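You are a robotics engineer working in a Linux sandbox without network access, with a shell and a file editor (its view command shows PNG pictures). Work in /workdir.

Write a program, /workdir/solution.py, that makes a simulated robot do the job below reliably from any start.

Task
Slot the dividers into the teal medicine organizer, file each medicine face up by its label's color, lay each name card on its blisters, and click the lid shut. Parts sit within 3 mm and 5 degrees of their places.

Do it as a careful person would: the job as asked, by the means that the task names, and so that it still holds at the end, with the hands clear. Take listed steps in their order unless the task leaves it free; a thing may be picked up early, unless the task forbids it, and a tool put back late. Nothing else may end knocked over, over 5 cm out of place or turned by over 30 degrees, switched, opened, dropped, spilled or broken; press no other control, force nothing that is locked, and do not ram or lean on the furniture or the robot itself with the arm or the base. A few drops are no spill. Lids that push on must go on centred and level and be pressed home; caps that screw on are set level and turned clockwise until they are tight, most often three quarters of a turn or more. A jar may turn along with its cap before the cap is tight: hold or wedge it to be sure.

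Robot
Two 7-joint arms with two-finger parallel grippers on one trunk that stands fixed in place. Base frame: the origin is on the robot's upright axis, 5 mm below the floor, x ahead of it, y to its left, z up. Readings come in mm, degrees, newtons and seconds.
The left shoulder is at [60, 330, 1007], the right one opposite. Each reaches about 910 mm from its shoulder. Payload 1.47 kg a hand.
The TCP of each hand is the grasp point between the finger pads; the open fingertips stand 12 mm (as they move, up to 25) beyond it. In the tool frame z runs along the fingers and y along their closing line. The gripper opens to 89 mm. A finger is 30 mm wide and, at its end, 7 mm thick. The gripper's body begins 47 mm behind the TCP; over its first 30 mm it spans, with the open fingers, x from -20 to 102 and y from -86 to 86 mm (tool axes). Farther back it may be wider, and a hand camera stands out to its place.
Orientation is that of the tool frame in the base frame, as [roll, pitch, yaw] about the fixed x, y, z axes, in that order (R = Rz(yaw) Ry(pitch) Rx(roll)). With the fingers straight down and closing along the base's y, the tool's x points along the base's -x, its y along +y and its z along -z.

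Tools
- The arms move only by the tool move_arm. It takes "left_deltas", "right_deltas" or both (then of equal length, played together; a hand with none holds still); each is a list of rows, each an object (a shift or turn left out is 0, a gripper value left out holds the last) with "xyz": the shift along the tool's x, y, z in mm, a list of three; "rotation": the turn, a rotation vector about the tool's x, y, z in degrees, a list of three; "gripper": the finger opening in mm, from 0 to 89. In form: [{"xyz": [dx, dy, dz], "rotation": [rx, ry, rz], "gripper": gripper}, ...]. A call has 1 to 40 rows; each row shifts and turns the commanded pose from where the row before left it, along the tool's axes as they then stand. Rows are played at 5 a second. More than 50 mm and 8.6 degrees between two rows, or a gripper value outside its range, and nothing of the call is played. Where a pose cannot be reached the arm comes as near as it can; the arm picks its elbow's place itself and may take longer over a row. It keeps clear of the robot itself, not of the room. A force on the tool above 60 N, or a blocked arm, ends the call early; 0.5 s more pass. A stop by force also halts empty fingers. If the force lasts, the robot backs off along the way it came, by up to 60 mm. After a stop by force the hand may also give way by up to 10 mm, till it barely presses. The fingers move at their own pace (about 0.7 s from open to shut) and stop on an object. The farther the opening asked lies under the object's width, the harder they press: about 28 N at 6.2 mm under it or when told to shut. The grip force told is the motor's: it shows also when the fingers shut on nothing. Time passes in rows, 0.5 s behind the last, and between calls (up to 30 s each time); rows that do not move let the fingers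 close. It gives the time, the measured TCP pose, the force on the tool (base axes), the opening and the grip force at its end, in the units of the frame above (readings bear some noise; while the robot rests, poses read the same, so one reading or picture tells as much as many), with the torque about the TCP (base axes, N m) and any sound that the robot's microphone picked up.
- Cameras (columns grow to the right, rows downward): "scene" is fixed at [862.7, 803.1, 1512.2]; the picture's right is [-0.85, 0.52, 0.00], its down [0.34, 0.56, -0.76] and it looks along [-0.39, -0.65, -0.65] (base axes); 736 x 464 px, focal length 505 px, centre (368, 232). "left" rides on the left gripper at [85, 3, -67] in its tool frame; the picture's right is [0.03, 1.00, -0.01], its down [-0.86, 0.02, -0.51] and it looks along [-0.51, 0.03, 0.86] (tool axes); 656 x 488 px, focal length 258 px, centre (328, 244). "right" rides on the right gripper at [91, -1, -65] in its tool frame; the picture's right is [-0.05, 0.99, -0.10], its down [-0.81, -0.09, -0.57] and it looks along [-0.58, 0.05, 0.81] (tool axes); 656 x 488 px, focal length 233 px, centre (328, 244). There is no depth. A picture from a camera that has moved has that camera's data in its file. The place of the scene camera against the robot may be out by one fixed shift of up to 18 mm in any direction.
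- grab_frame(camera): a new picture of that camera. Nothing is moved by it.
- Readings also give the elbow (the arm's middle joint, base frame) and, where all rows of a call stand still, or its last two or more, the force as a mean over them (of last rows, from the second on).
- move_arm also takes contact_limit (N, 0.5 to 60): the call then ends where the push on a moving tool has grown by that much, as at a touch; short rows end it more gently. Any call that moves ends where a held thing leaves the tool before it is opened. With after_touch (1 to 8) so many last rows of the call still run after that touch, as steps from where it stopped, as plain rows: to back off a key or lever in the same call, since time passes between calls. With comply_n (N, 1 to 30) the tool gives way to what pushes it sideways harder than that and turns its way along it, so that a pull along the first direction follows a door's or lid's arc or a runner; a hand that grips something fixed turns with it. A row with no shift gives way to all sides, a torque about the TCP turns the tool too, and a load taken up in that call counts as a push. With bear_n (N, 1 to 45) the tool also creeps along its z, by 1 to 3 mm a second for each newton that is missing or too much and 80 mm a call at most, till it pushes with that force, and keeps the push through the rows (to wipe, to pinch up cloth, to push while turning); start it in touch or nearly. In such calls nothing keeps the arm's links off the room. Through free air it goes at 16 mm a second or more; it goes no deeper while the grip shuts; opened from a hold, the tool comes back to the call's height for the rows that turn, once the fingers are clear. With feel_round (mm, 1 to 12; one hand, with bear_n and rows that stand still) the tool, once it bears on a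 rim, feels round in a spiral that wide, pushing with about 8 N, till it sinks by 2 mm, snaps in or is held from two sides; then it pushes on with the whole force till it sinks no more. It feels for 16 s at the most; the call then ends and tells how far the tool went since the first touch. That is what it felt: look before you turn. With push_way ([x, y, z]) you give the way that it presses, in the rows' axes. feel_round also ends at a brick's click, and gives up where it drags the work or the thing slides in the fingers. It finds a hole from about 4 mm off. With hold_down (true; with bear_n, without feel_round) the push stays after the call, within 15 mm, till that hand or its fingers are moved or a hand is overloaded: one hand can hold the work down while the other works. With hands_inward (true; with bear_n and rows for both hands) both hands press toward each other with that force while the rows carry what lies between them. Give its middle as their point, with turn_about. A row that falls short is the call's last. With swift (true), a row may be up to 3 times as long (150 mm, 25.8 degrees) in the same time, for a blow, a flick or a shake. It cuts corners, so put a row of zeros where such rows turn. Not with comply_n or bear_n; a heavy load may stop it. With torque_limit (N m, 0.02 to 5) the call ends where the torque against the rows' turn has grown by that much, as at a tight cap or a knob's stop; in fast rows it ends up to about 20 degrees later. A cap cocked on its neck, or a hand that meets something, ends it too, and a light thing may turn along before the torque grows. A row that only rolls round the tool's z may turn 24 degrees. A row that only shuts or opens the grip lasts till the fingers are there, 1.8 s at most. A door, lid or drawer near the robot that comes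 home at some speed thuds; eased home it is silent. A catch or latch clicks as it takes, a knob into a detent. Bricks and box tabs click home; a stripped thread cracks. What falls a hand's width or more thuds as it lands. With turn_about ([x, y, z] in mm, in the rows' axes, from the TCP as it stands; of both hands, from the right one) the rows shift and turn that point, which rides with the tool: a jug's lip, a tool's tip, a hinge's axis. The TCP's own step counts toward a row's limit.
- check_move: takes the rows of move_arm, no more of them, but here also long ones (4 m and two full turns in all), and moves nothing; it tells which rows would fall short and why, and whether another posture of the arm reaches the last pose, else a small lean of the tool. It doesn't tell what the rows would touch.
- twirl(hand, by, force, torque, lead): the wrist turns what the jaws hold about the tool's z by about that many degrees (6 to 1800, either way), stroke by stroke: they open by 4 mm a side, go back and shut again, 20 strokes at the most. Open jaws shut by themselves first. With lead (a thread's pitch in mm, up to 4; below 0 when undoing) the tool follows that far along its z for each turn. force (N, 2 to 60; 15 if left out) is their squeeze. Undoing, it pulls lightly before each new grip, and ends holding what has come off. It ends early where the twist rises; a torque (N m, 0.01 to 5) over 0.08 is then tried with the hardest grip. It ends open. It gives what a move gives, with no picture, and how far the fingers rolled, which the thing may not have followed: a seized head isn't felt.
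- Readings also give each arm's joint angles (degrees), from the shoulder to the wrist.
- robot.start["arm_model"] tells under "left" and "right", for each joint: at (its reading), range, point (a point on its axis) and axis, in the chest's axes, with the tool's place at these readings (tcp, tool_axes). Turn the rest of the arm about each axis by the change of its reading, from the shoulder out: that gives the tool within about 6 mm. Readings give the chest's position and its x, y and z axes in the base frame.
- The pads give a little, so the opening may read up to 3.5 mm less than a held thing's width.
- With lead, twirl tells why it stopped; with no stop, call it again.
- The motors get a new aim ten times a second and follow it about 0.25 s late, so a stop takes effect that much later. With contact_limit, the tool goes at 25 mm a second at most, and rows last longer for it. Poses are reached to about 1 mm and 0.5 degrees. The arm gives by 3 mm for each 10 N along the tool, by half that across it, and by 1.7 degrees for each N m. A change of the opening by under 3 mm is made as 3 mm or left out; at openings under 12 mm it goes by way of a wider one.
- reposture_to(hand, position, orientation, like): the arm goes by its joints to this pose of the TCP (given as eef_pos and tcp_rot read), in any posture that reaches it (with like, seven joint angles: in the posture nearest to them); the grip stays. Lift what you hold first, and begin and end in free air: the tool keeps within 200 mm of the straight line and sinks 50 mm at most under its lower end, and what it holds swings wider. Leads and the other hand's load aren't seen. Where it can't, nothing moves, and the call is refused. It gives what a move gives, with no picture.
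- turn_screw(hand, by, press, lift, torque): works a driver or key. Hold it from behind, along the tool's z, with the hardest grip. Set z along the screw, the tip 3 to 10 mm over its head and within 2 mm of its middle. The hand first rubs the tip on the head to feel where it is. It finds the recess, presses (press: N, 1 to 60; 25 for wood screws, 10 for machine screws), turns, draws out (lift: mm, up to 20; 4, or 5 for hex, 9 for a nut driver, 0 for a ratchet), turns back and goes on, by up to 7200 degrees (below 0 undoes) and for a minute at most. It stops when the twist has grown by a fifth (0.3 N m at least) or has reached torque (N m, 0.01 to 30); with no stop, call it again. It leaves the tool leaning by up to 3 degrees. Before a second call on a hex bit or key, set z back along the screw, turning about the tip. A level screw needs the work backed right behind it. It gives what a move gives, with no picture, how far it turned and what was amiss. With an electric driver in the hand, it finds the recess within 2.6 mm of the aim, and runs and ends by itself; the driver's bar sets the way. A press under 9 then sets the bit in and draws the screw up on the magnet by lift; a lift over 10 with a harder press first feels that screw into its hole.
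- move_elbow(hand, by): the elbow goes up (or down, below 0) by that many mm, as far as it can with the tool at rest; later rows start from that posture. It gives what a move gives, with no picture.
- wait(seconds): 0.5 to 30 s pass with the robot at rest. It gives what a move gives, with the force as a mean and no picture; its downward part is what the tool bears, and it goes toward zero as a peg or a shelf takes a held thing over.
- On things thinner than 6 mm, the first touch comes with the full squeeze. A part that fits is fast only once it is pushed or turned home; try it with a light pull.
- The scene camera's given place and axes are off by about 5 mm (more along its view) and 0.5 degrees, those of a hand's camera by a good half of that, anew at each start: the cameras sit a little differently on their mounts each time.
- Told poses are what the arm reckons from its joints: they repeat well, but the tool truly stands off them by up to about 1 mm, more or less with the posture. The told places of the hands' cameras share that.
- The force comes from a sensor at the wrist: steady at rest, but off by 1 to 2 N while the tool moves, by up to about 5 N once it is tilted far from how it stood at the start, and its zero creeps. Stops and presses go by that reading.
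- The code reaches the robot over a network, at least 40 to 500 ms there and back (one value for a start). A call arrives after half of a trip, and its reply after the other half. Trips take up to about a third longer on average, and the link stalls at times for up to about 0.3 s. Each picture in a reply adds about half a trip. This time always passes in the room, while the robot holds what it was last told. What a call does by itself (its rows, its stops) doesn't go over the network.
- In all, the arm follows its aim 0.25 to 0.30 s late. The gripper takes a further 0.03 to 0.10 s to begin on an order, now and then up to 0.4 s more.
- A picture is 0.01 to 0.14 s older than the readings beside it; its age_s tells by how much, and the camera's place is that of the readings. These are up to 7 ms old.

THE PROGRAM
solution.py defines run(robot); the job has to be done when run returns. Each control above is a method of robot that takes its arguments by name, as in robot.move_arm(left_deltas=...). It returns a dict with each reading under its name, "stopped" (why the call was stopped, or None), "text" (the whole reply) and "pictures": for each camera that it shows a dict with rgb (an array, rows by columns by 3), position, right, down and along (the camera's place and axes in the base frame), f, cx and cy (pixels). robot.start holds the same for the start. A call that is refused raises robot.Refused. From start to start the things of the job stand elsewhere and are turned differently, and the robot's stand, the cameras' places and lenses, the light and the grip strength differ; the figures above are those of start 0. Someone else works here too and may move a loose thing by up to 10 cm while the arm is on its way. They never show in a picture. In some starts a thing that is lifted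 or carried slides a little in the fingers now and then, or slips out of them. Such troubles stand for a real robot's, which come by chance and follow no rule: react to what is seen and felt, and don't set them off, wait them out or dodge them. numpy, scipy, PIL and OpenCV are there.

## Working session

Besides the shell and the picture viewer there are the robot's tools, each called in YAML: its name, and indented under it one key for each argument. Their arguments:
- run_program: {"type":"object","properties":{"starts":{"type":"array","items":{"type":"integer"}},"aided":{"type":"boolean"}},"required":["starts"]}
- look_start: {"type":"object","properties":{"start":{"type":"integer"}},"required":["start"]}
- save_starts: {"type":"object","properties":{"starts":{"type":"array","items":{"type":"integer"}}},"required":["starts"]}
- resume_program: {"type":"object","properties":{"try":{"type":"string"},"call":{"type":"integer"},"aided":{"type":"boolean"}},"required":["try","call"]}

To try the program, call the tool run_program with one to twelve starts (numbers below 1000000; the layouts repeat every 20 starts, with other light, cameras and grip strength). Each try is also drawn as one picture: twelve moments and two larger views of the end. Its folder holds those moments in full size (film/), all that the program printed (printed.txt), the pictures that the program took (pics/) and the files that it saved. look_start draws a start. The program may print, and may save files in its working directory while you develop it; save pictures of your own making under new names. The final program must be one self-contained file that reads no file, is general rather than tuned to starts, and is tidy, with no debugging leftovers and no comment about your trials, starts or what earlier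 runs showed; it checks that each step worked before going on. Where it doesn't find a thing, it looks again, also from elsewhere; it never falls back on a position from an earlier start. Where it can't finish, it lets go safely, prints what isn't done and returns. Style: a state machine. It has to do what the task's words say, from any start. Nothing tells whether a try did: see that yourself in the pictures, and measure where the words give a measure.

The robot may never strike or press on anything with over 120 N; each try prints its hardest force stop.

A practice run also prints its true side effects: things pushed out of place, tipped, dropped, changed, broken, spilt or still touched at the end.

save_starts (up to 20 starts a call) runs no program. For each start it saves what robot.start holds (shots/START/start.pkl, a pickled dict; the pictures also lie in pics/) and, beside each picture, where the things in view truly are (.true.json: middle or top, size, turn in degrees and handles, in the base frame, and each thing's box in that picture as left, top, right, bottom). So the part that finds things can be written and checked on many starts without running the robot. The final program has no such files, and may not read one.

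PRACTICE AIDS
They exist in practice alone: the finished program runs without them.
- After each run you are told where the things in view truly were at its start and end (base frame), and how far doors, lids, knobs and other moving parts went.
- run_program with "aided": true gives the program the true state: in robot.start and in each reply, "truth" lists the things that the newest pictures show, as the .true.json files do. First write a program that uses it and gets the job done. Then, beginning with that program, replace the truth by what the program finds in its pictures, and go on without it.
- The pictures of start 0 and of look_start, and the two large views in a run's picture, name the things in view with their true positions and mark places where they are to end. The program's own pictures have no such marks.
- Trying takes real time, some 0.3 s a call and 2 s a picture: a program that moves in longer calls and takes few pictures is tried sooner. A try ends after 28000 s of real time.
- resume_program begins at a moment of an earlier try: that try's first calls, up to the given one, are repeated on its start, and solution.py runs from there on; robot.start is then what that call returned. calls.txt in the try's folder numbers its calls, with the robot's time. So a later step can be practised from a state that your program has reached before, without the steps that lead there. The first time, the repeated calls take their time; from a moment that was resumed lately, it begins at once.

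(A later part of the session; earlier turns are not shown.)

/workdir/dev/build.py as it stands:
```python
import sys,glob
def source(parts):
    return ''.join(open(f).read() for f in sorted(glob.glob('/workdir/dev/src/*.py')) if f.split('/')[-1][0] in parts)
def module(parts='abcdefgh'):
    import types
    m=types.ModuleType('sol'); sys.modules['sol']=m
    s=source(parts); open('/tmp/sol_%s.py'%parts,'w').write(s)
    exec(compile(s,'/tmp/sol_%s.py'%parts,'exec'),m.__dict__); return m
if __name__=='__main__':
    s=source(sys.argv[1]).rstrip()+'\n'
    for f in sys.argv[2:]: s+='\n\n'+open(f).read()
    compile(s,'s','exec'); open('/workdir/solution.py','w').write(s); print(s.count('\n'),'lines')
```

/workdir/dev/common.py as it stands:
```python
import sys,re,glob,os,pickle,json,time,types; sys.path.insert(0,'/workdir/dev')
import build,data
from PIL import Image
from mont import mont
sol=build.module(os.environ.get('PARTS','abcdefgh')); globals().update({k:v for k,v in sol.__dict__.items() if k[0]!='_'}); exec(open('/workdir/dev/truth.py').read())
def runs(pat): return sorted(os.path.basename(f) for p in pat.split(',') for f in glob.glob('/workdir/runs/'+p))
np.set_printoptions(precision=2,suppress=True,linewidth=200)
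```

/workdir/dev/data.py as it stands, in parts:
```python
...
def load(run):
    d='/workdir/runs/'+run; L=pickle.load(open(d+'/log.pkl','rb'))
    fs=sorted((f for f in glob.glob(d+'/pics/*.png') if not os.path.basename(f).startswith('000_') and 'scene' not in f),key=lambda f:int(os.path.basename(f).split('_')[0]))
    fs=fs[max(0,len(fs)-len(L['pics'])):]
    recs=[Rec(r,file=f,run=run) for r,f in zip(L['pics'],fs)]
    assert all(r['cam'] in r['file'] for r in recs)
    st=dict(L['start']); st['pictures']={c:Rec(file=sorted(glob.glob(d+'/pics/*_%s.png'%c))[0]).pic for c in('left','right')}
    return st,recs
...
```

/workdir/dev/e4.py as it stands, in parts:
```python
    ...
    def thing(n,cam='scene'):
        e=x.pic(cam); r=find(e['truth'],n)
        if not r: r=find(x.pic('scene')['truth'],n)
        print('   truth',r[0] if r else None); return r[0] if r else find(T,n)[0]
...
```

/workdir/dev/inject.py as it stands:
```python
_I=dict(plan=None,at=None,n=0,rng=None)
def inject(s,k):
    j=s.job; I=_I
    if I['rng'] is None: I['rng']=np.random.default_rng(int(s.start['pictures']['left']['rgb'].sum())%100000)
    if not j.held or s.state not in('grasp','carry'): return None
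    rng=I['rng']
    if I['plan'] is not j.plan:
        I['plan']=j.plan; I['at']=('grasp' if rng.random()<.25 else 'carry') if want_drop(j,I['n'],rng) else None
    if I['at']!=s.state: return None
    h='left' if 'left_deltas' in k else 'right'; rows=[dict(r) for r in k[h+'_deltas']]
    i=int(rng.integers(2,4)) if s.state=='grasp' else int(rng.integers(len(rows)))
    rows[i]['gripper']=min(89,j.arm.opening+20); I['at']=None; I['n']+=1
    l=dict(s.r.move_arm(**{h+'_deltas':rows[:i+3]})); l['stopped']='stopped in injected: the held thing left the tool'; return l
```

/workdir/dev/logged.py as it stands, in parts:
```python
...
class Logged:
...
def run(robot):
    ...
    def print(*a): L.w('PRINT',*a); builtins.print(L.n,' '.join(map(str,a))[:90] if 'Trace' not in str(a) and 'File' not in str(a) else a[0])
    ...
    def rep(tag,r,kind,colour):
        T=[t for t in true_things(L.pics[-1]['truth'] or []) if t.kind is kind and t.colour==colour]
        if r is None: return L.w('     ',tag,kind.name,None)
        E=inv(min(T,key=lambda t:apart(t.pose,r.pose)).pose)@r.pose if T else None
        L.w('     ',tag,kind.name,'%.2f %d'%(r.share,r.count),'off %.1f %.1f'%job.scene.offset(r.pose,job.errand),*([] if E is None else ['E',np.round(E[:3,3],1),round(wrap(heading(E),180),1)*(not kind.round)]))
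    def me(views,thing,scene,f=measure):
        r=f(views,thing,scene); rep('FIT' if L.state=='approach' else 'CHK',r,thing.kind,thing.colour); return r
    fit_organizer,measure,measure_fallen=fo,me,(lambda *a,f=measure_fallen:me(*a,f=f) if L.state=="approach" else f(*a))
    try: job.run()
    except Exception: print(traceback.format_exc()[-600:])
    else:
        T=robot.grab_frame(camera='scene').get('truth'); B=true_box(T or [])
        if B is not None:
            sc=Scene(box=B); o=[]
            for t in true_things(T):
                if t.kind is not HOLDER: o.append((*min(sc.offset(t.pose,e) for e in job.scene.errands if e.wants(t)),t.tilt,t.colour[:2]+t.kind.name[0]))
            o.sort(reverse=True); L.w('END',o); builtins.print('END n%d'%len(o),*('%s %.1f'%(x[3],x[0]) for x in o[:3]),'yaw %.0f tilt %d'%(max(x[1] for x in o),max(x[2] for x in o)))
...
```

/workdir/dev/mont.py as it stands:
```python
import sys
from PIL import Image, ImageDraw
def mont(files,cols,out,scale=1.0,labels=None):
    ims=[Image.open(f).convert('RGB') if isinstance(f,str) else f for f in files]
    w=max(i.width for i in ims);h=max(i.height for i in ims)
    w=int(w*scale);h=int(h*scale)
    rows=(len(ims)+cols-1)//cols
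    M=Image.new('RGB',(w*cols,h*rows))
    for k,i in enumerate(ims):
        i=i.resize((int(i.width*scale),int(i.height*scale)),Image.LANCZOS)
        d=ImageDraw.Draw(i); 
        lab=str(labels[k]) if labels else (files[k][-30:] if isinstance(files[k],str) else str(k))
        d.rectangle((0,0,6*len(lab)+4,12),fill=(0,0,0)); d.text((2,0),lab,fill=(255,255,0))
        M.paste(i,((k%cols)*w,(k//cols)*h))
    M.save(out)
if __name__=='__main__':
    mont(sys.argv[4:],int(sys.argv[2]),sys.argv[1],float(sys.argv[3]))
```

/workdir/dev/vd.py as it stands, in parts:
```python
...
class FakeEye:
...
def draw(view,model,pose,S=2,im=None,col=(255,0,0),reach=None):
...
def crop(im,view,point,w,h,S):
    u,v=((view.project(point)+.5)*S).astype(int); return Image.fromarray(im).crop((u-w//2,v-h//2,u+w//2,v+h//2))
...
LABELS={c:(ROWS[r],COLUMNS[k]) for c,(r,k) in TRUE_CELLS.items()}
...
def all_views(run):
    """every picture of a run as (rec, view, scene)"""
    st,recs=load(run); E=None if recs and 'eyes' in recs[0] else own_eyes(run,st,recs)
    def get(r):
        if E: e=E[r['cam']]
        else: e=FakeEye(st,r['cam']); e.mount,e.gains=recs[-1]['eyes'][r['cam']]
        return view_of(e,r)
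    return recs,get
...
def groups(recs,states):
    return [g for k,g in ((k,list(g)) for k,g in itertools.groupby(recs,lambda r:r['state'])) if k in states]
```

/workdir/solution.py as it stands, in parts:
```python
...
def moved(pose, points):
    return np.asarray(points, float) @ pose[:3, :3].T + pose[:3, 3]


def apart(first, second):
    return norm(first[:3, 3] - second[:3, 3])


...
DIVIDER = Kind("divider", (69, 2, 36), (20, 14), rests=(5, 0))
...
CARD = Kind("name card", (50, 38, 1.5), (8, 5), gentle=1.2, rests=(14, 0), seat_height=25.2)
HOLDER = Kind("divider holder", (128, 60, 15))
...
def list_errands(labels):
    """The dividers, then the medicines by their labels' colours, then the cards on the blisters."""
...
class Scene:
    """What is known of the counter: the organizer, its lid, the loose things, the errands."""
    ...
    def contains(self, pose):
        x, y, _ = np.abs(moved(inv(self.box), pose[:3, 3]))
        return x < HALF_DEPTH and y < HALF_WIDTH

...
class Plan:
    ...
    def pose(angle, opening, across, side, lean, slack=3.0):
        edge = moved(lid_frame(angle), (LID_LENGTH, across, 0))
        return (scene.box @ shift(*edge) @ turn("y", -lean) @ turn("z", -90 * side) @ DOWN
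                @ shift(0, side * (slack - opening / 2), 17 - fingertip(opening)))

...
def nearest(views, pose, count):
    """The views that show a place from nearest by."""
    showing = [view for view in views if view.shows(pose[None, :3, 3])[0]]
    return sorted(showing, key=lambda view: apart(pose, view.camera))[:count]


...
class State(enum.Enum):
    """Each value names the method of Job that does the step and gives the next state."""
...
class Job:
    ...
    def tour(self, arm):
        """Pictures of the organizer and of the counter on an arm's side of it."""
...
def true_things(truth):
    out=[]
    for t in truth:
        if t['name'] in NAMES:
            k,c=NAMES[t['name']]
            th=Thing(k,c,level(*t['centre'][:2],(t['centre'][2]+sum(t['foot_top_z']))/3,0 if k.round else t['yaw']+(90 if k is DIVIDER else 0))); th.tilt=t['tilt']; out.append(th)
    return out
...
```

View /workdir/tmp/m.png

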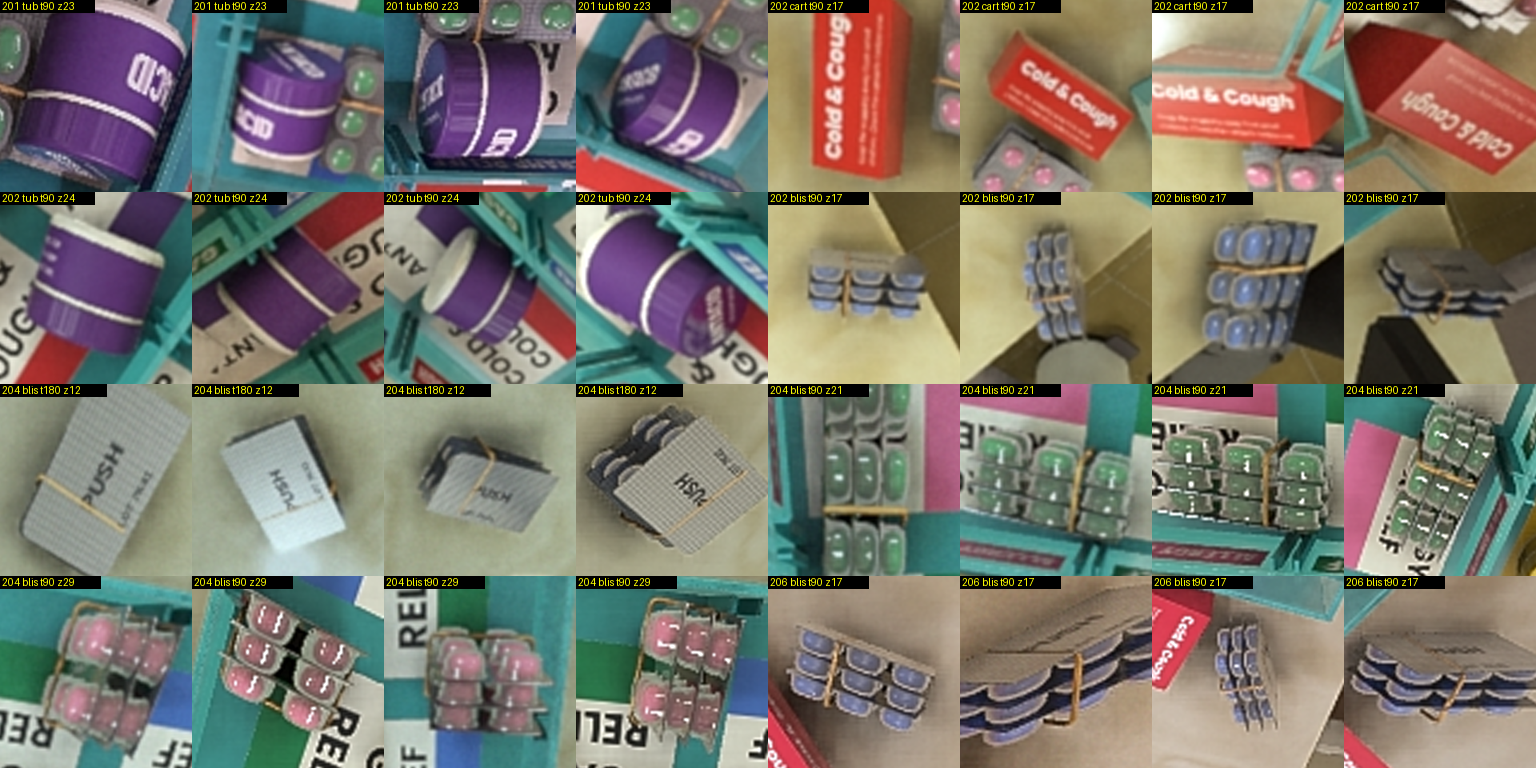

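```bash
cd /workdir/dev && python3 - <<'E'
from vd import *
for run in ('011_start202','011_start204'):
    st,recs=load(run); R=[r for r in recs if r['state'] in('search','swing_lid') and r['truth']][-12:]; seen=set()
    for r in R:
        for t in r['truth']:
            if t.get('tilt',0)>40 and t['name'] not in seen and 'lid' not in t['name']: seen.add(t['name']); print(t)
E
cat resume.py
```

```text
{'name': 'white divider', 'centre': [463.0, -8.0, 847.0], 'size': [2.0, 69.0, 36.0], 'yaw': 100.0, 'tilt': 42, 'foot_top_z': [831.0, 863.0]}
{'name': 'cold and cough carton', 'centre': [550.0, 278.0, 837.0], 'size': [54.0, 32.0, 24.0], 'yaw': -144.0, 'tilt': 90, 'foot_top_z': [821.0, 853.0]}
{'name': 'antacid tub', 'centre': [498.0, 164.0, 844.0], 'size': [38.0, 38.0, 32.0], 'yaw': -158.0, 'tilt': 90, 'foot_top_z': [818.0, 870.0]}
{'name': 'blue blister bundle', 'centre': [392.0, 304.0, 837.0], 'size': [48.0, 32.0, 21.0], 'yaw': -39.0, 'tilt': 90, 'foot_top_z': [821.0, 853.0]}
{'name': 'white divider', 'centre': [374.0, -85.0, 827.0], 'size': [2.0, 69.0, 36.0], 'yaw': -67.0, 'tilt': 90, 'foot_top_z': [826.0, 828.0]}
{'name': 'blue blister bundle', 'centre': [413.0, 295.0, 837.0], 'size': [48.0, 32.0, 21.0], 'yaw': 59.0, 'tilt': 180, 'foot_top_z': [826.0, 847.0]}
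{'name': 'green blister bundle', 'centre': [394.0, 21.0, 846.0], 'size': [48.0, 32.0, 21.0], 'yaw': 85.0, 'tilt': 90, 'foot_top_z': [830.0, 862.0]}
{'name': 'pink blister bundle', 'centre': [367.0, 96.0, 854.0], 'size': [48.0, 32.0, 21.0], 'yaw': 176.0, 'tilt': 90, 'foot_top_z': [830.0, 878.0]}
# resume.py RUN CALL STATE [extra.py ..] : builds solution.py that continues RUN after CALL (nothing held)
import sys,subprocess,pickle,base64,os; sys.path.insert(0,'/workdir/dev')
run,n,state=sys.argv[1],int(sys.argv[2]),sys.argv[3]
L=pickle.load(open('/workdir/runs/%s/log.pkl'%run,'rb')); r=next(p for p in L['pics'] if p['n']>n)
MO=pickle.load(open('/workdir/tmp/mounts2.pkl','rb'))
eyes=r.get('eyes') or {h:MO[run,h][:2] for h in('left','right')}
d=base64.b64encode(pickle.dumps(dict(r,eyes=eyes,truth=None))).decode()
open('/workdir/tmp/resume_data.py','w').write('''
import pickle,base64
def RESUME(job):
    r=pickle.loads(base64.b64decode(%r)); K={k.name:k for k in(DIVIDER,CARTON,TUB,POT,BUNDLE,CARD,HOLDER)}; s=job.scene
    for a,e in job.eyes.items():
        e.mount,e.gains=r['eyes'][a.name]
    job.arm=min(job.arms,key=lambda a:a.pose[2,3])
    s.box,s.lid=r['box'],r['lid']; s.labels={c:(ROWS[i],COLUMNS[k]) for c,(i,k) in TRUE_CELLS.items()}; s.errands=list_errands(s.labels)
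    for e,q in zip(s.errands,r['errands']): e.done=e.set_down=q[3]
    s.things=[Thing(K[k],c,p) for k,c,p in r['things']]
    job.locate=lambda:State[%r]
'''%(d,state))
subprocess.run(['python3','/workdir/dev/build.py','abcdefgh','/workdir/dev/truth.py','/workdir/tmp/resume_data.py',*sys.argv[4:],'/workdir/dev/logged.py'])
```

```bash
cd /workdir/dev && cat > x_drops.py <<'E'
def want_drop(j,n,rng): return j.thing.kind is not DIVIDER
class Job(Job):
    def search(s):
        sc=s.scene
        if s.thing in sc.things: sc.things.remove(s.thing); sc.errands.remove(s.errand); s.errand=None
        if len([e for e in sc.errands if not e.done]) in (6,3):
            for a in sorted(s.arms,key=lambda a:a is not s.arm): s.tour(a)
        return State.CHOOSE
    def swing_lid(s):
        for a in s.arms[::-1]: s.tour(a)
        return State.END
E
sed -i 's/rng.random()<.25 else/rng.random()<.1 else/' inject.py; cd ..; python3 dev/build.py abcdefgh dev/truth.py dev/inject.py dev/x_drops.py dev/logged.py; sed -i 's/^    try: job.run()/    print=lambda *a:L.w("PRINT",*a)\n    try: job.run()/' solution.py; cat >> solution.py <<'E'
    raise SystemExit("data gathering only")
E
tail -5 solution.py | cut -c1-100
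```

```text
2061 lines
                if t.kind is not HOLDER: o.append((*min(sc.offset(t.pose,e) for e in job.scene.erran
            o.sort(reverse=True); L.w('END',o); builtins.print('END n%d'%len(o),*('%s %.1f'%(x[3],x[
    finally:
        pickle.dump(dict(pics=L.pics,start={k:v for k,v in robot.start.items() if k!='pictures'}),op
    raise SystemExit("data gathering only")
```

run_program:
  starts: [521,523,525,527,528,531,534,537]
  aided: true

```text
start 521: the program crashed; ended at 611 s after 288 calls; force stops 0; side effects: mc antacid on the floor; picture: runs/029_start521/film.png
truly, at the start (base frame, mm): teal medicine organizer middle [537.0, 139.0, 850.0], turned -90.0 degrees; white divider middle [496.0, -84.0, 852.0], turned 93.0 degrees; white divider middle [498.0, -116.0, 852.0], turned 93.0 degrees; white divider middle [499.0, -148.0, 852.0], turned 93.0 degrees; white divider middle [501.0, -180.0, 852.0], turned 93.0 degrees; cold and cough carton middle [600.0, 419.0, 841.0], turned 138.0 degrees; antacid tub middle [446.0, 296.0, 845.0], turned -154.0 degrees; lip gel pot middle [495.0, 454.0, 841.0], turned 22.0 degrees; blue blister bundle middle [546.0, 498.0, 839.0], turned -180.0 degrees; cramp relief card middle [615.0, -231.0, 844.0], turned -102.0 degrees; green blister bundle middle [436.0, 406.0, 839.0], turned -87.0 degrees; gas relief card middle [650.0, -62.0, 844.0], turned -102.0 degrees; pink blister bundle middle [590.0, 348.0, 839.0], turned -177.0 degrees; allergy relief card middle [633.0, -146.0, 844.0], turned -102.0 degrees; divider holder middle [498.0, -132.0, 836.0], turned -87.0 degrees; card rest middle [633.0, -146.0, 836.0], turned -102.0 degrees
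truly, at the end (base frame, mm): teal medicine organizer middle [537.0, 140.0, 850.0], turned -90.0 degrees; white divider middle [574.0, 178.0, 851.0], turned 91.0 degrees; white divider middle [500.0, 102.0, 851.0], turned 90.0 degrees; white divider middle [500.0, 177.0, 851.0], turned 90.0 degrees; white divider middle [575.0, 103.0, 851.0], turned -90.0 degrees; cold and cough carton middle [588.0, 337.0, 841.0], turned 116.0 degrees; antacid tub middle [-32.0, 873.0, 28.0], turned -35.0 degrees; lip gel pot middle [498.0, 452.0, 841.0], turned 22.0 degrees; blue blister bundle middle [515.0, 219.0, 849.0], turned 84.0 degrees; cramp relief card middle [491.0, 147.0, 834.0], turned -104.0 degrees; green blister bundle middle [484.0, 212.0, 843.0], turned -95.0 degrees; gas relief card middle [540.0, 84.0, 871.0], turned -94.0 degrees; pink blister bundle middle [526.0, 368.0, 839.0], turned -178.0 degrees; allergy relief card middle [576.0, -48.0, 830.0], turned -93.0 degrees; teal medicine organizer lid middle [657.0, 141.0, 940.0], turned to 122.0 degrees (shut 0.0, open 122.0); tumbler middle [751.0, 224.0, 875.0], turned -113.0 degrees
truly, parts that move: teal medicine organizer lid turns from 0 (shut) to 122 (open) degrees: 122 at the start, 122 to 122 on the way, 122 at the end; scale tare button slides from 0 (shut) to 2 (open) mm: -0 at the start, -0 to -0 on the way, -0 at the end; thermometer key slides from 0 (shut) to 2 (open) mm: -0 at the start, -0 to -0 on the way, -0 at the end; print key slides from 0 (shut) to 2 (open) mm: -0 at the start, -0 to -0 on the way, -0 at the end
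Traceback (most recent call last):
  File "solution.py", line 2059, in run
    if t.kind is not HOLDER: o.append((*min(sc.offset(t.pose,e) for e in job.scene.errands if e.wants(t)),t.tilt,t.colour[:2]+t.kind.name[0]))
                                        ~~~^^^^^^^^^^^^^^^^^^^^^^^^^^^^^^^^^^^^^^^^^^^^^^^^^^^^^^^^^^^^^^
ValueError: min() iterable argument is empty

start 523: the program crashed; ended at 465 s after 275 calls; force stops 0; side effects: mc antacid was dropped, not set down; picture: runs/029_start523/film.png
truly, at the start (base frame, mm): teal medicine organizer middle [493.0, 166.0, 837.0], turned -80.0 degrees; white divider middle [440.0, -35.0, 839.0], turned 88.0 degrees; white divider middle [439.0, -67.0, 839.0], turned 88.0 degrees; white divider middle [437.0, -99.0, 839.0], turned 88.0 degrees; white divider middle [436.0, -130.0, 839.0], turned 88.0 degrees; cold and cough carton middle [569.0, 515.0, 828.0], turned -24.0 degrees; antacid tub middle [399.0, 364.0, 832.0], turned 107.0 degrees; lip gel pot middle [486.0, 353.0, 828.0], turned 97.0 degrees; blue blister bundle middle [354.0, 464.0, 827.0], turned 91.0 degrees; cramp relief card middle [605.0, -210.0, 831.0], turned -62.0 degrees; green blister bundle middle [413.0, 502.0, 827.0], turned 74.0 degrees; gas relief card middle [524.0, -59.0, 831.0], turned -62.0 degrees; pink blister bundle middle [443.0, 419.0, 827.0], turned 22.0 degrees; allergy relief card middle [564.0, -134.0, 831.0], turned -62.0 degrees; divider holder middle [438.0, -83.0, 824.0], turned -92.0 degrees; card rest middle [564.0, -134.0, 823.0], turned -62.0 degrees
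truly, at the end (base frame, mm): teal medicine organizer middle [493.0, 167.0, 837.0], turned -80.0 degrees; white divider middle [523.0, 210.0, 838.0], turned 100.0 degrees; white divider middle [464.0, 124.0, 838.0], turned 100.0 degrees; white divider middle [451.0, 198.0, 838.0], turned 100.0 degrees; white divider middle [537.0, 137.0, 838.0], turned 100.0 degrees; cold and cough carton middle [529.0, 245.0, 847.0], turned -167.0 degrees; antacid tub middle [530.0, 177.0, 836.0], turned 117.0 degrees; lip gel pot middle [465.0, 373.0, 828.0], turned 89.0 degrees; blue blister bundle middle [345.0, 422.0, 832.0], turned 97.0 degrees; cramp relief card middle [528.0, 17.0, 817.0], turned -68.0 degrees; green blister bundle middle [414.0, 507.0, 827.0], turned 70.0 degrees; gas relief card middle [524.0, -59.0, 831.0], turned -61.0 degrees; pink blister bundle middle [443.0, 419.0, 827.0], turned 22.0 degrees; allergy relief card middle [461.0, 105.0, 839.0], turned -80.0 degrees; teal medicine organizer lid middle [612.0, 188.0, 928.0], turned to 122.0 degrees (shut 0.0, open 122.0); tumbler middle [674.0, 224.0, 860.0], turned -84.0 degrees
truly, parts that move: teal medicine organizer lid turns from 0 (shut) to 122 (open) degrees: 122 at the start, 122 to 122 on the way, 122 at the end; scale tare button slides from 0 (shut) to 2 (open) mm: -0 at the start, -0 to -0 on the way, -0 at the end; print key slides from 0 (shut) to 2 (open) mm: -0 at the start, -0 to -0 on the way, -0 at the end; printer power key slides from 0 (shut) to 2 (open) mm: -0 at the start, -0 to -0 on the way, -0 at the end; next name key slides from 0 (shut) to 2 (open) mm: -0 at the start, -0 to -0 on the way, -0 at the end; left drawer slides from 0 (shut) to 340 (open) mm: 0 at the start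, 0 to 0 on the way, 0 at the end; thermometer key slides from 0 (shut) to 2 (open) mm: -0 at the start, -0 to -0 on the way, -0 at the end
Traceback (most recent call last):
  File "solution.py", line 2059, in run
    if t.kind is not HOLDER: o.append((*min(sc.offset(t.pose,e) for e in job.scene.errands if e.wants(t)),t.tilt,t.colour[:2]+t.kind.name[0]))
                                        ~~~^^^^^^^^^^^^^^^^^^^^^^^^^^^^^^^^^^^^^^^^^^^^^^^^^^^^^^^^^^^^^^
ValueError: min() iterable argument is empty

start 525: the program crashed; ended at 519 s after 278 calls; force stops 0; side effects: mc allergy was dropped, not set down; picture: runs/029_start525/film.png
truly, at the start (base frame, mm): teal medicine organizer middle [507.0, 175.0, 842.0], turned -82.0 degrees; white divider middle [478.0, -54.0, 844.0], turned 94.0 degrees; white divider middle [480.0, -85.0, 844.0], turned 94.0 degrees; white divider middle [482.0, -117.0, 844.0], turned 94.0 degrees; white divider middle [484.0, -149.0, 844.0], turned 94.0 degrees; cold and cough carton middle [438.0, 459.0, 833.0], turned -49.0 degrees; antacid tub middle [533.0, 368.0, 837.0], turned 176.0 degrees; lip gel pot middle [372.0, 505.0, 833.0], turned -2.0 degrees; blue blister bundle middle [403.0, 330.0, 832.0], turned -157.0 degrees; cramp relief card middle [624.0, -125.0, 837.0], turned -95.0 degrees; green blister bundle middle [378.0, 404.0, 832.0], turned -145.0 degrees; gas relief card middle [638.0, 29.0, 837.0], turned -95.0 degrees; pink blister bundle middle [561.0, 585.0, 832.0], turned 152.0 degrees; allergy relief card middle [631.0, -48.0, 837.0], turned -95.0 degrees; divider holder middle [481.0, -101.0, 829.0], turned -86.0 degrees; teal medicine organizer lid middle [627.0, 192.0,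 933.0], turned to 122.0 degrees (shut 0.0, open 122.0)
truly, at the end (base frame, mm): teal medicine organizer middle [507.0, 175.0, 842.0], turned -82.0 degrees; white divider middle [539.0, 218.0, 843.0], turned 98.0 degrees; white divider middle [550.0, 143.0, 843.0], turned 98.0 degrees; white divider middle [477.0, 133.0, 843.0], turned 98.0 degrees; white divider middle [466.0, 207.0, 843.0], turned 98.0 degrees; cold and cough carton middle [445.0, 447.0, 833.0], turned -51.0 degrees; antacid tub middle [522.0, 382.0, 837.0], turned -165.0 degrees; lip gel pot middle [482.0, 253.0, 843.0], turned 95.0 degrees; blue blister bundle middle [403.0, 330.0, 832.0], turned -157.0 degrees; cramp relief card middle [579.0, -27.0, 822.0], turned -88.0 degrees; green blister bundle middle [402.0, 333.0, 853.0], turned -138.0 degrees; gas relief card middle [631.0, 17.0, 837.0], turned -95.0 degrees; pink blister bundle middle [545.0, 506.0, 837.0], turned 123.0 degrees; teal medicine organizer lid middle [627.0, 193.0, 933.0], turned to 122.0 degrees (shut 0.0, open 122.0); tumbler middle [713.0, 269.0, 864.0], turned -66.0 degrees; teaspoon middle [701.0, 165.0, 829.0], turned 13.0 degrees
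truly, parts that move: teal medicine organizer lid turns from 0 (shut) to 122 (open) degrees: 122 at the start, 122 to 122 on the way, 122 at the end; scale tare button slides from 0 (shut) to 2 (open) mm: -0 at the start, -0 to -0 on the way, -0 at the end; thermometer key slides from 0 (shut) to 1 (open) mm: -0 at the start, -0 to -0 on the way, -0 at the end; next name key slides from 0 (shut) to 2 (open) mm: -0 at the start, -0 to -0 on the way, -0 at the end; print key slides from 0 (shut) to 2 (open) mm: -0 at the start, -0 to -0 on the way, -0 at the end; left drawer slides from 0 (shut) to 340 (open) mm: 0 at the start, 0 to 0 on the way, 0 at the end
Traceback (most recent call last):
  File "solution.py", line 2059, in run
    if t.kind is not HOLDER: o.append((*min(sc.offset(t.pose,e) for e in job.scene.errands if e.wants(t)),t.tilt,t.colour[:2]+t.kind.name[0]))
                                        ~~~^^^^^^^^^^^^^^^^^^^^^^^^^^^^^^^^^^^^^^^^^^^^^^^^^^^^^^^^^^^^^^
ValueError: min() iterable argument is empty

start 527: the program crashed; ended at 505 s after 281 calls; force stops 0; side effects: mc cramp was dropped, not set down; picture: runs/029_start527/film.png
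truly, at the start (base frame, mm): teal medicine organizer middle [371.0, -79.0, 840.0], turned -99.0 degrees; white divider middle [308.0, -257.0, 837.0], turned 99.0 degrees; white divider middle [331.0, -307.0, 842.0], turned 98.0 degrees; white divider middle [335.0, -338.0, 842.0], turned 98.0 degrees; white divider middle [340.0, -370.0, 842.0], turned 98.0 degrees; cold and cough carton middle [470.0, 172.0, 831.0], turned 124.0 degrees; antacid tub middle [522.0, 263.0, 835.0], turned 34.0 degrees; lip gel pot middle [463.0, 70.0, 831.0], turned -166.0 degrees; blue blister bundle middle [395.0, 158.0, 830.0], turned 138.0 degrees; cramp relief card middle [438.0, -450.0, 835.0], turned -99.0 degrees; green blister bundle middle [394.0, 255.0, 830.0], turned -25.0 degrees; gas relief card middle [465.0, -281.0, 835.0], turned -99.0 degrees; pink blister bundle middle [360.0, 97.0, 830.0], turned -54.0 degrees; allergy relief card middle [451.0, -366.0, 835.0], turned -99.0 degrees; teal medicine organizer lid middle [491.0, -97.0, 931.0], turned to 122.0 degrees (shut 0.0, open 122.0); divider holder middle [333.0, -323.0, 827.0], turned -82.0 degrees
truly, at the end (base frame, mm): teal medicine organizer middle [370.0, -79.0, 840.0], turned -99.0 degrees; white divider middle [413.0, -48.0, 841.0], turned -99.0 degrees; white divider middle [402.0, -122.0, 841.0], turned -99.0 degrees; white divider middle [341.0, -37.0, 841.0], turned 82.0 degrees; white divider middle [329.0, -111.0, 841.0], turned 81.0 degrees; cold and cough carton middle [441.0, 81.0, 831.0], turned 107.0 degrees; antacid tub middle [411.0, 4.0, 842.0], turned 19.0 degrees; lip gel pot middle [425.0, -31.0, 835.0], turned -146.0 degrees; blue blister bundle middle [394.0, 111.0, 835.0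], turned 158.0 degrees; cramp relief card middle [396.0, -256.0, 820.0], turned -97.0 degrees; green blister bundle middle [373.0, 244.0, 830.0], turned 82.0 degrees; gas relief card middle [311.0, -28.0, 862.0], turned -98.0 degrees; pink blister bundle middle [315.0, -143.0, 834.0], turned -95.0 degrees; allergy relief card middle [456.0, -363.0, 835.0], turned -98.0 degrees; teal medicine organizer lid middle [490.0, -97.0, 931.0], turned to 122.0 degrees (shut 0.0, open 122.0); tumbler middle [609.0, 18.0, 868.0], turned -89.0 degrees
truly, parts that move: teal medicine organizer lid turns from 0 (shut) to 122 (open) degrees: 122 at the start, 122 to 122 on the way, 122 at the end; scale tare button slides from 0 (shut) to 2 (open) mm: -0 at the start, -0 to -0 on the way, -0 at the end; thermometer key slides from 0 (shut) to 2 (open) mm: -0 at the start, -0 to -0 on the way, -0 at the end; printer power key slides from 0 (shut) to 2 (open) mm: -0 at the start, -0 to -0 on the way, -0 at the end; next name key slides from 0 (shut) to 2 (open) mm: -0 at the start, -0 to -0 on the way, -0 at the end; print key slides from 0 (shut) to 2 (open) mm: -0 at the start, -0 to -0 on the way, -0 at the end
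Traceback (most recent call last):
  File "solution.py", line 2059, in run
    if t.kind is not HOLDER: o.append((*min(sc.offset(t.pose,e) for e in job.scene.errands if e.wants(t)),t.tilt,t.colour[:2]+t.kind.name[0]))
                                        ~~~^^^^^^^^^^^^^^^^^^^^^^^^^^^^^^^^^^^^^^^^^^^^^^^^^^^^^^^^^^^^^^
ValueError: min() iterable argument is empty

start 528: the program crashed; ended at 513 s after 279 calls; force stops 0; side effects: mc cold was dropped, not set down; picture: runs/029_start528/film.png
truly, at the start (base frame, mm): teal medicine organizer middle [475.0, 32.0, 845.0], turned -87.0 degrees; white divider middle [402.0, -124.0, 847.0], turned 95.0 degrees; white divider middle [405.0, -155.0, 847.0], turned 95.0 degrees; white divider middle [407.0, -187.0, 847.0], turned 95.0 degrees; white divider middle [404.0, -237.0, 842.0], turned 94.0 degrees; cold and cough carton middle [444.0, 213.0, 836.0], turned -169.0 degrees; antacid tub middle [374.0, 282.0, 840.0], turned 11.0 degrees; lip gel pot middle [530.0, 372.0, 836.0], turned 127.0 degrees; blue blister bundle middle [470.0, 322.0, 834.0], turned -76.0 degrees; cramp relief card middle [555.0, -295.0, 839.0], turned -85.0 degrees; green blister bundle middle [547.0, 205.0, 834.0], turned 146.0 degrees; gas relief card middle [539.0, -124.0, 839.0], turned -85.0 degrees; pink blister bundle middle [397.0, 386.0, 834.0], turned 164.0 degrees; allergy relief card middle [547.0, -209.0, 839.0], turned -85.0 degrees; divider holder middle [406.0, -171.0, 831.0], turned -85.0 degrees; teal medicine organizer lid middle [595.0, 37.0, 935.0], turned to 122.0 degrees (shut 0.0, open 122.0)
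truly, at the end (base frame, mm): teal medicine organizer middle [475.0, 30.0, 845.0], turned -88.0 degrees; white divider middle [514.0, -6.0, 846.0], turned 92.0 degrees; white divider middle [441.0, -8.0, 846.0], turned 92.0 degrees; white divider middle [438.0, 67.0, 846.0], turned 92.0 degrees; white divider middle [511.0, 70.0, 846.0], turned -88.0 degrees; cold and cough carton middle [454.0, 194.0, 836.0], turned -162.0 degrees; antacid tub middle [503.0, 44.0, 847.0], turned 35.0 degrees; lip gel pot middle [522.0, 13.0, 840.0], turned 86.0 degrees; blue blister bundle middle [471.0, 306.0, 834.0], turned -76.0 degrees; cramp relief card middle [445.0, 36.0, 829.0], turned 91.0 degrees; green blister bundle middle [516.0, 114.0, 838.0], turned 88.0 degrees; gas relief card middle [515.0, -42.0, 829.0], turned -6.0 degrees; pink blister bundle middle [430.0, 102.0, 844.0], turned 77.0 degrees; allergy relief card middle [544.0, -205.0, 839.0], turned -86.0 degrees; teal medicine organizer lid middle [596.0, 35.0, 935.0], turned to 122.0 degrees (shut 0.0, open 122.0); scale tare button middle [625.0, 199.0, 843.0], slid to -0.0 (shut 0.0, open 2.0)
truly, parts that move: teal medicine organizer lid turns from 0 (shut) to 122 (open) degrees: 122 at the start, 122 to 122 on the way, 122 at the end; scale tare button slides from 0 (shut) to 2 (open) mm: -0 at the start, -0 to -0 on the way, -0 at the end; print key slides from 0 (shut) to 2 (open) mm: -0 at the start, -0 to -0 on the way, -0 at the end; next name key slides from 0 (shut) to 2 (open) mm: -0 at the start, -0 to -0 on the way, -0 at the end; printer power key slides from 0 (shut) to 2 (open) mm: -0 at the start, -0 to -0 on the way, -0 at the end
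Traceback (most recent call last):
  File "solution.py", line 2059, in run
    if t.kind is not HOLDER: o.append((*min(sc.offset(t.pose,e) for e in job.scene.errands if e.wants(t)),t.tilt,t.colour[:2]+t.kind.name[0]))
                                        ~~~^^^^^^^^^^^^^^^^^^^^^^^^^^^^^^^^^^^^^^^^^^^^^^^^^^^^^^^^^^^^^^
ValueError: min() iterable argument is empty

start 531: the program crashed; ended at 620 s after 280 calls; force stops 0; side effects: mc antacid was dropped, not set down; picture: runs/029_start531/film.png
truly, at the start (base frame, mm): teal medicine organizer middle [409.0, 19.0, 837.0], turned -93.0 degrees; white divider middle [393.0, -188.0, 839.0], turned 87.0 degrees; white divider middle [391.0, -220.0, 839.0], turned 87.0 degrees; white divider middle [389.0, -252.0, 839.0], turned -93.0 degrees; white divider middle [387.0, -284.0, 839.0], turned 87.0 degrees; cold and cough carton middle [458.0, 300.0, 828.0], turned 159.0 degrees; antacid tub middle [612.0, 329.0, 832.0], turned -177.0 degrees; lip gel pot middle [487.0, 165.0, 828.0], turned -136.0 degrees; blue blister bundle middle [439.0, 227.0, 826.0], turned -17.0 degrees; cramp relief card middle [525.0, -348.0, 831.0], turned -99.0 degrees; green blister bundle middle [450.0, 376.0, 826.0], turned 163.0 degrees; gas relief card middle [552.0, -178.0, 831.0], turned -99.0 degrees; pink blister bundle middle [527.0, 234.0, 826.0], turned -88.0 degrees; allergy relief card middle [538.0, -263.0, 831.0], turned -99.0 degrees; teal medicine organizer lid middle [530.0, 14.0, 927.0], turned to 122.0 degrees (shut 0.0, open 122.0); divider holder middle [390.0, -236.0, 823.0], turned -93.0 degrees
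truly, at the end (base frame, mm): teal medicine organizer middle [409.0, 19.0, 837.0], turned -93.0 degrees; white divider middle [449.0, 55.0, 838.0], turned 87.0 degrees; white divider middle [371.0, -16.0, 838.0], turned 87.0 degrees; white divider middle [375.0, 58.0, 838.0], turned -93.0 degrees; white divider middle [445.0, -20.0, 838.0], turned -93.0 degrees; cold and cough carton middle [465.0, 84.0, 860.0], turned 77.0 degrees; antacid tub middle [438.0, 107.0, 836.0], turned 175.0 degrees; lip gel pot middle [466.0, 78.0, 832.0], turned -51.0 degrees; blue blister bundle middle [430.0, 225.0, 832.0], turned -71.0 degrees; cramp relief card middle [432.0, -126.0, 817.0], turned 85.0 degrees; green blister bundle middle [441.0, 373.0, 832.0], turned -175.0 degrees; gas relief card middle [549.0, -177.0, 831.0], turned -99.0 degrees; pink blister bundle middle [440.0, 10.0, 830.0], turned 141.0 degrees; allergy relief card middle [372.0, -61.0, 821.0], turned -101.0 degrees; teal medicine organizer lid middle [530.0, 13.0, 927.0], turned to 122.0 degrees (shut 0.0, open 122.0); scale tare button middle [642.0, 111.0, 835.0], slid to -0.0 (shut 0.0, open 2.0)
truly, parts that move: teal medicine organizer lid turns from 0 (shut) to 122 (open) degrees: 122 at the start, 122 to 122 on the way, 122 at the end; thermometer key slides from 0 (shut) to 1 (open) mm: -0 at the start, -0 to -0 on the way, -0 at the end; scale tare button slides from 0 (shut) to 2 (open) mm: -0 at the start, -0 to -0 on the way, -0 at the end; print key slides from 0 (shut) to 2 (open) mm: -0 at the start, -0 to -0 on the way, -0 at the end; next name key slides from 0 (shut) to 2 (open) mm: -0 at the start, -0 to -0 on the way, -0 at the end; soap dispenser pump slides from 0 (shut) to 13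 (open) mm: -0 at the start, -0 to -0 on the way, -0 at the end
Traceback (most recent call last):
  File "solution.py", line 2059, in run
    if t.kind is not HOLDER: o.append((*min(sc.offset(t.pose,e) for e in job.scene.errands if e.wants(t)),t.tilt,t.colour[:2]+t.kind.name[0]))
                                        ~~~^^^^^^^^^^^^^^^^^^^^^^^^^^^^^^^^^^^^^^^^^^^^^^^^^^^^^^^^^^^^^^
ValueError: min() iterable argument is empty

start 534: the program crashed; ended at 463 s after 197 calls; force stops 0; side effects: mc lip was dropped, not set down; picture: runs/029_start534/film.png
truly, at the start (base frame, mm): teal medicine organizer middle [523.0, 134.0, 847.0], turned -84.0 degrees; white divider middle [494.0, -68.0, 849.0], turned 85.0 degrees; white divider middle [491.0, -100.0, 849.0], turned 85.0 degrees; white divider middle [489.0, -132.0, 849.0], turned 85.0 degrees; white divider middle [486.0, -164.0, 849.0], turned 85.0 degrees; cold and cough carton middle [559.0, 300.0, 838.0], turned -177.0 degrees; antacid tub middle [457.0, 379.0, 842.0], turned 27.0 degrees; lip gel pot middle [574.0, 401.0, 838.0], turned 57.0 degrees; blue blister bundle middle [644.0, 499.0, 836.0], turned -65.0 degrees; cramp relief card middle [616.0, -202.0, 840.0], turned -86.0 degrees; green blister bundle middle [447.0, 473.0, 836.0], turned 21.0 degrees; gas relief card middle [605.0, -48.0, 840.0], turned -86.0 degrees; pink blister bundle middle [474.0, 302.0, 836.0], turned 98.0 degrees; allergy relief card middle [610.0, -125.0, 840.0], turned -86.0 degrees; divider holder middle [490.0, -116.0, 833.0], turned -95.0 degrees; teal medicine organizer lid middle [644.0, 146.0, 937.0], turned to 122.0 degrees (shut 0.0, open 122.0)
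truly, at the end (base frame, mm): teal medicine organizer middle [523.0, 135.0, 847.0], turned -84.0 degrees; white divider middle [557.0, 176.0, 848.0], turned 95.0 degrees; white divider middle [491.0, 94.0, 848.0], turned 96.0 degrees; white divider middle [564.0, 101.0, 848.0], turned 96.0 degrees; white divider middle [483.0, 169.0, 848.0], turned 95.0 degrees; cold and cough carton middle [562.0, 213.0, 857.0], turned 8.0 degrees; antacid tub middle [502.0, 285.0, 844.0], turned 3.0 degrees; lip gel pot middle [549.0, 126.0, 842.0], turned 54.0 degrees; blue blister bundle middle [644.0, 499.0, 836.0], turned -65.0 degrees; cramp relief card middle [616.0, -202.0, 840.0], turned -86.0 degrees; green blister bundle middle [524.0, 460.0, 836.0], turned 21.0 degrees; gas relief card middle [605.0, -48.0, 840.0], turned -86.0 degrees; pink blister bundle middle [507.0, 317.0, 836.0], turned -177.0 degrees; allergy relief card middle [610.0, -125.0, 840.0], turned -86.0 degrees
truly, parts that move: teal medicine organizer lid turns from 0 (shut) to 122 (open) degrees: 122 at the start, 122 to 122 on the way, 122 at the end; scale tare button slides from 0 (shut) to 2 (open) mm: -0 at the start, -0 to -0 on the way, -0 at the end; thermometer key slides from 0 (shut) to 2 (open) mm: -0 at the start, -0 to -0 on the way, -0 at the end; printer power key slides from 0 (shut) to 2 (open) mm: -0 at the start, -0 to -0 on the way, -0 at the end; next name key slides from 0 (shut) to 2 (open) mm: -0 at the start, -0 to -0 on the way, -0 at the end; left drawer slides from 0 (shut) to 340 (open) mm: 0 at the start, 0 to 0 on the way, 0 at the end; print key slides from 0 (shut) to 2 (open) mm: -0 at the start, -0 to -0 on the way, -0 at the end
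Traceback (most recent call last):
  File "solution.py", line 2059, in run
    if t.kind is not HOLDER: o.append((*min(sc.offset(t.pose,e) for e in job.scene.errands if e.wants(t)),t.tilt,t.colour[:2]+t.kind.name[0]))
                                        ~~~^^^^^^^^^^^^^^^^^^^^^^^^^^^^^^^^^^^^^^^^^^^^^^^^^^^^^^^^^^^^^^
ValueError: min() iterable argument is empty

start 537: the program crashed; ended at 623 s after 284 calls; force stops 0; side effects: none; picture: runs/029_start537/film.png
truly, at the start (base frame, mm): teal medicine organizer middle [461.0, 117.0, 839.0], turned -108.0 degrees; white divider middle [411.0, -37.0, 841.0], turned -79.0 degrees; white divider middle [417.0, -68.0, 841.0], turned 100.0 degrees; white divider middle [423.0, -100.0, 841.0], turned 100.0 degrees; white divider middle [416.0, -152.0, 836.0], turned 97.0 degrees; cold and cough carton middle [393.0, 286.0, 830.0], turned 155.0 degrees; antacid tub middle [428.0, 359.0, 834.0], turned 57.0 degrees; lip gel pot middle [506.0, 309.0, 830.0], turned -178.0 degrees; blue blister bundle middle [399.0, 457.0, 829.0], turned -66.0 degrees; cramp relief card middle [501.0, -261.0, 834.0], turned -91.0 degrees; green blister bundle middle [532.0, 356.0, 829.0], turned -28.0 degrees; gas relief card middle [503.0, -93.0, 834.0], turned -91.0 degrees; pink blister bundle middle [556.0, 485.0, 829.0], turned -62.0 degrees; allergy relief card middle [502.0, -177.0, 834.0], turned -91.0 degrees; teal medicine organizer lid middle [575.0, 79.0, 930.0], turned to 122.0 degrees (shut 0.0, open 122.0); divider holder middle [420.0, -84.0, 826.0], turned -80.0 degrees
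truly, at the end (base frame, mm): teal medicine organizer middle [459.0, 119.0, 839.0], turned -108.0 degrees; white divider middle [483.0, 71.0, 840.0], turned -108.0 degrees; white divider middle [437.0, 166.0, 840.0], turned 72.0 degrees; white divider middle [413.0, 94.0, 840.0], turned 72.0 degrees; white divider middle [507.0, 143.0, 840.0], turned -108.0 degrees; cold and cough carton middle [487.0, 205.0, 872.0], turned 91.0 degrees; antacid tub middle [440.0, 277.0, 834.0], turned 43.0 degrees; lip gel pot middle [497.0, 99.0, 834.0], turned 176.0 degrees; blue blister bundle middle [457.0, 191.0, 838.0], turned -99.0 degrees; cramp relief card middle [446.0, 116.0, 840.0], turned -103.0 degrees; green blister bundle middle [533.0, 347.0, 829.0], turned -27.0 degrees; gas relief card middle [422.0, 143.0, 838.0], turned -126.0 degrees; pink blister bundle middle [412.0, 119.0, 833.0], turned -12.0 degrees; allergy relief card middle [405.0, 51.0, 823.0], turned -119.0 degrees; teal medicine organizer lid middle [574.0, 81.0, 930.0], turned to 122.0 degrees (shut 0.0, open 122.0); scale tare button middle [605.0, 305.0, 837.0], slid to -0.0 (shut 0.0, open 2.0)
truly, parts that move: teal medicine organizer lid turns from 0 (shut) to 122 (open) degrees: 122 at the start, 122 to 122 on the way, 122 at the end; green carton flap turns from 0 (shut) to 95 (open) degrees: 62 at the start, 62 to 62 on the way, 62 at the end; scale tare button slides from 0 (shut) to 2 (open) mm: -0 at the start, -0 to -0 on the way, -0 at the end; print key slides from 0 (shut) to 2 (open) mm: -0 at the start, -0 to -0 on the way, -0 at the end; printer power key slides from 0 (shut) to 2 (open) mm: -0 at the start, -0 to -0 on the way, -0 at the end; left drawer slides from 0 (shut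) to 340 (open) mm: 0 at the start, 0 to 0 on the way, 0 at the end; soap dispenser pump slides from 0 (shut) to 13 (open) mm: -0 at the start, -0 to -0 on the way, -0 at the end
Traceback (most recent call last):
  File "solution.py", line 2059, in run
    if t.kind is not HOLDER: o.append((*min(sc.offset(t.pose,e) for e in job.scene.errands if e.wants(t)),t.tilt,t.colour[:2]+t.kind.name[0]))
                                        ~~~^^^^^^^^^^^^^^^^^^^^^^^^^^^^^^^^^^^^^^^^^^^^^^^^^^^^^^^^^^^^^^
ValueError: min() iterable argument is empty
```

```bash
cd /workdir/dev; cat > tum.py <<'E'
import os; os.environ['OMP_NUM_THREADS']='1'
from vd import *
from multiprocessing import Pool
cv2.setNumThreads(1)
def cases(run):
    """(views, scene, things dropped since the last tour, all things) for each tour"""
    recs,get=all_views(run); first={}; seen=set()
    for r in recs:
        for t in true_things(r['truth'] or []): first.setdefault((t.kind,t.colour),t)
    for g in groups(recs,('search','swing_lid'))[:3]:
        g=g[:12]; U=[]
        for t in sum((true_things(r['truth'] or []) for r in g[::-1]),[]):
            if all(apart(t.pose,u.pose)>4 if t.kind is DIVIDER else (t.kind,t.colour)!=(u.kind,u.colour) for u in U): U.append(t)
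        sc=Scene(box=g[-1]['box'],lid=122,labels=LABELS,errands=list_errands(LABELS),things=[t for t in U if t.kind is HOLDER])
        for e in sc.errands[:4]: e.done=True
        new=[t for t in U if t.kind not in(DIVIDER,HOLDER) and (t.kind,t.colour) not in seen and apart(t.pose,first[t.kind,t.colour].pose)>6]; seen|={(t.kind,t.colour) for t in new}
        yield [get(r) for r in g],sc,new,U
def name(t): return t.colour[:2]+t.kind.name[:4]
if __name__=='__main__':
    ims=[];lab=[]
    for run in runs('029_*'):
        o=[]
        for V,sc,new,U in cases(run):
            for t in new:
                o.append('%s %s t%d'%(name(t),' '.join('%d'%x for x in moved(inv(sc.box),t.pose[:3,3]).round()),t.tilt))
                if t.tilt>3 or sc.contains(t.pose) or t.kind is CARD:
                    for v in nearest(V,t.pose,1): ims.append(crop(draw(v,None,None,1),v,t.pose[:3,3],150,150,1)); lab.append('%s %s t%d'%(run[9:],name(t),t.tilt))
        print(run[9:],' | '.join(o))
    mont(ims,10,'/workdir/tmp/m.png',1,lab)
E
python3 tum.py
```

```text
521 putub -568 735 -801 t90 | grblis -50 73 15 t0 | recart 52 197 12 t0 | blblis -21 80 20 t90 | piblis -10 228 10 t0 | blname -46 7 5 t180 | grname 2 -56 42 t1 | piname 38 -188 1 t0
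523 yepot 8 209 12 t0 | blblis -100 277 16 t90 | recart 49 70 31 t90 | putub 38 3 20 t0 | blname 7 -153 -1 t0 | piname -43 -54 21 t46
525 yepot -15 81 21 t90 | grblis -82 172 31 t0 | recart -23 279 12 t0 | putub 43 203 16 t180 | piblis 84 323 16 t90 | blname 40 -211 1 t0 | grname 98 -175 16 t0 | piname 22 -142 1 t0
527 blblis -7 192 16 t90 | grblis -48 320 10 t180 | piblis -46 -71 14 t0 | recart 46 169 11 t0 | putub 28 88 22 t90 | yepot 47 56 15 t0 | blname 50 -171 1 t0 | grname -68 42 42 t5
528 yepot 42 -15 16 t0 | blblis 6 275 10 t0 | piblis -43 73 20 t90 | recart -15 164 12 t0 | putub 28 12 23 t90 | grblis 44 82 14 t180 | blname -30 7 5 t180 | grname 37 -73 5 t180
531 putub 28 84 20 t0 | grblis 15 355 16 t90 | piblis 31 -8 14 t180 | recart 52 67 44 t18 | yepot 53 61 16 t0 | blblis 10 207 16 t90 | blname 29 -145 0 t180 | piname -34 -83 4 t0
534 yepot 25 -12 16 t0 | grblis 32 323 10 t0 | piblis 1 180 10 t180
537 putub -66 144 16 t0 | yepot 43 -7 16 t0 | blblis -23 68 20 t90 | recart 0 90 54 t1 | grblis -1 239 11 t0 | piblis -44 -15 15 t0 | blname -12 -7 21 t63 | grname -43 12 19 t30 | piname -30 -81 4 t0
```

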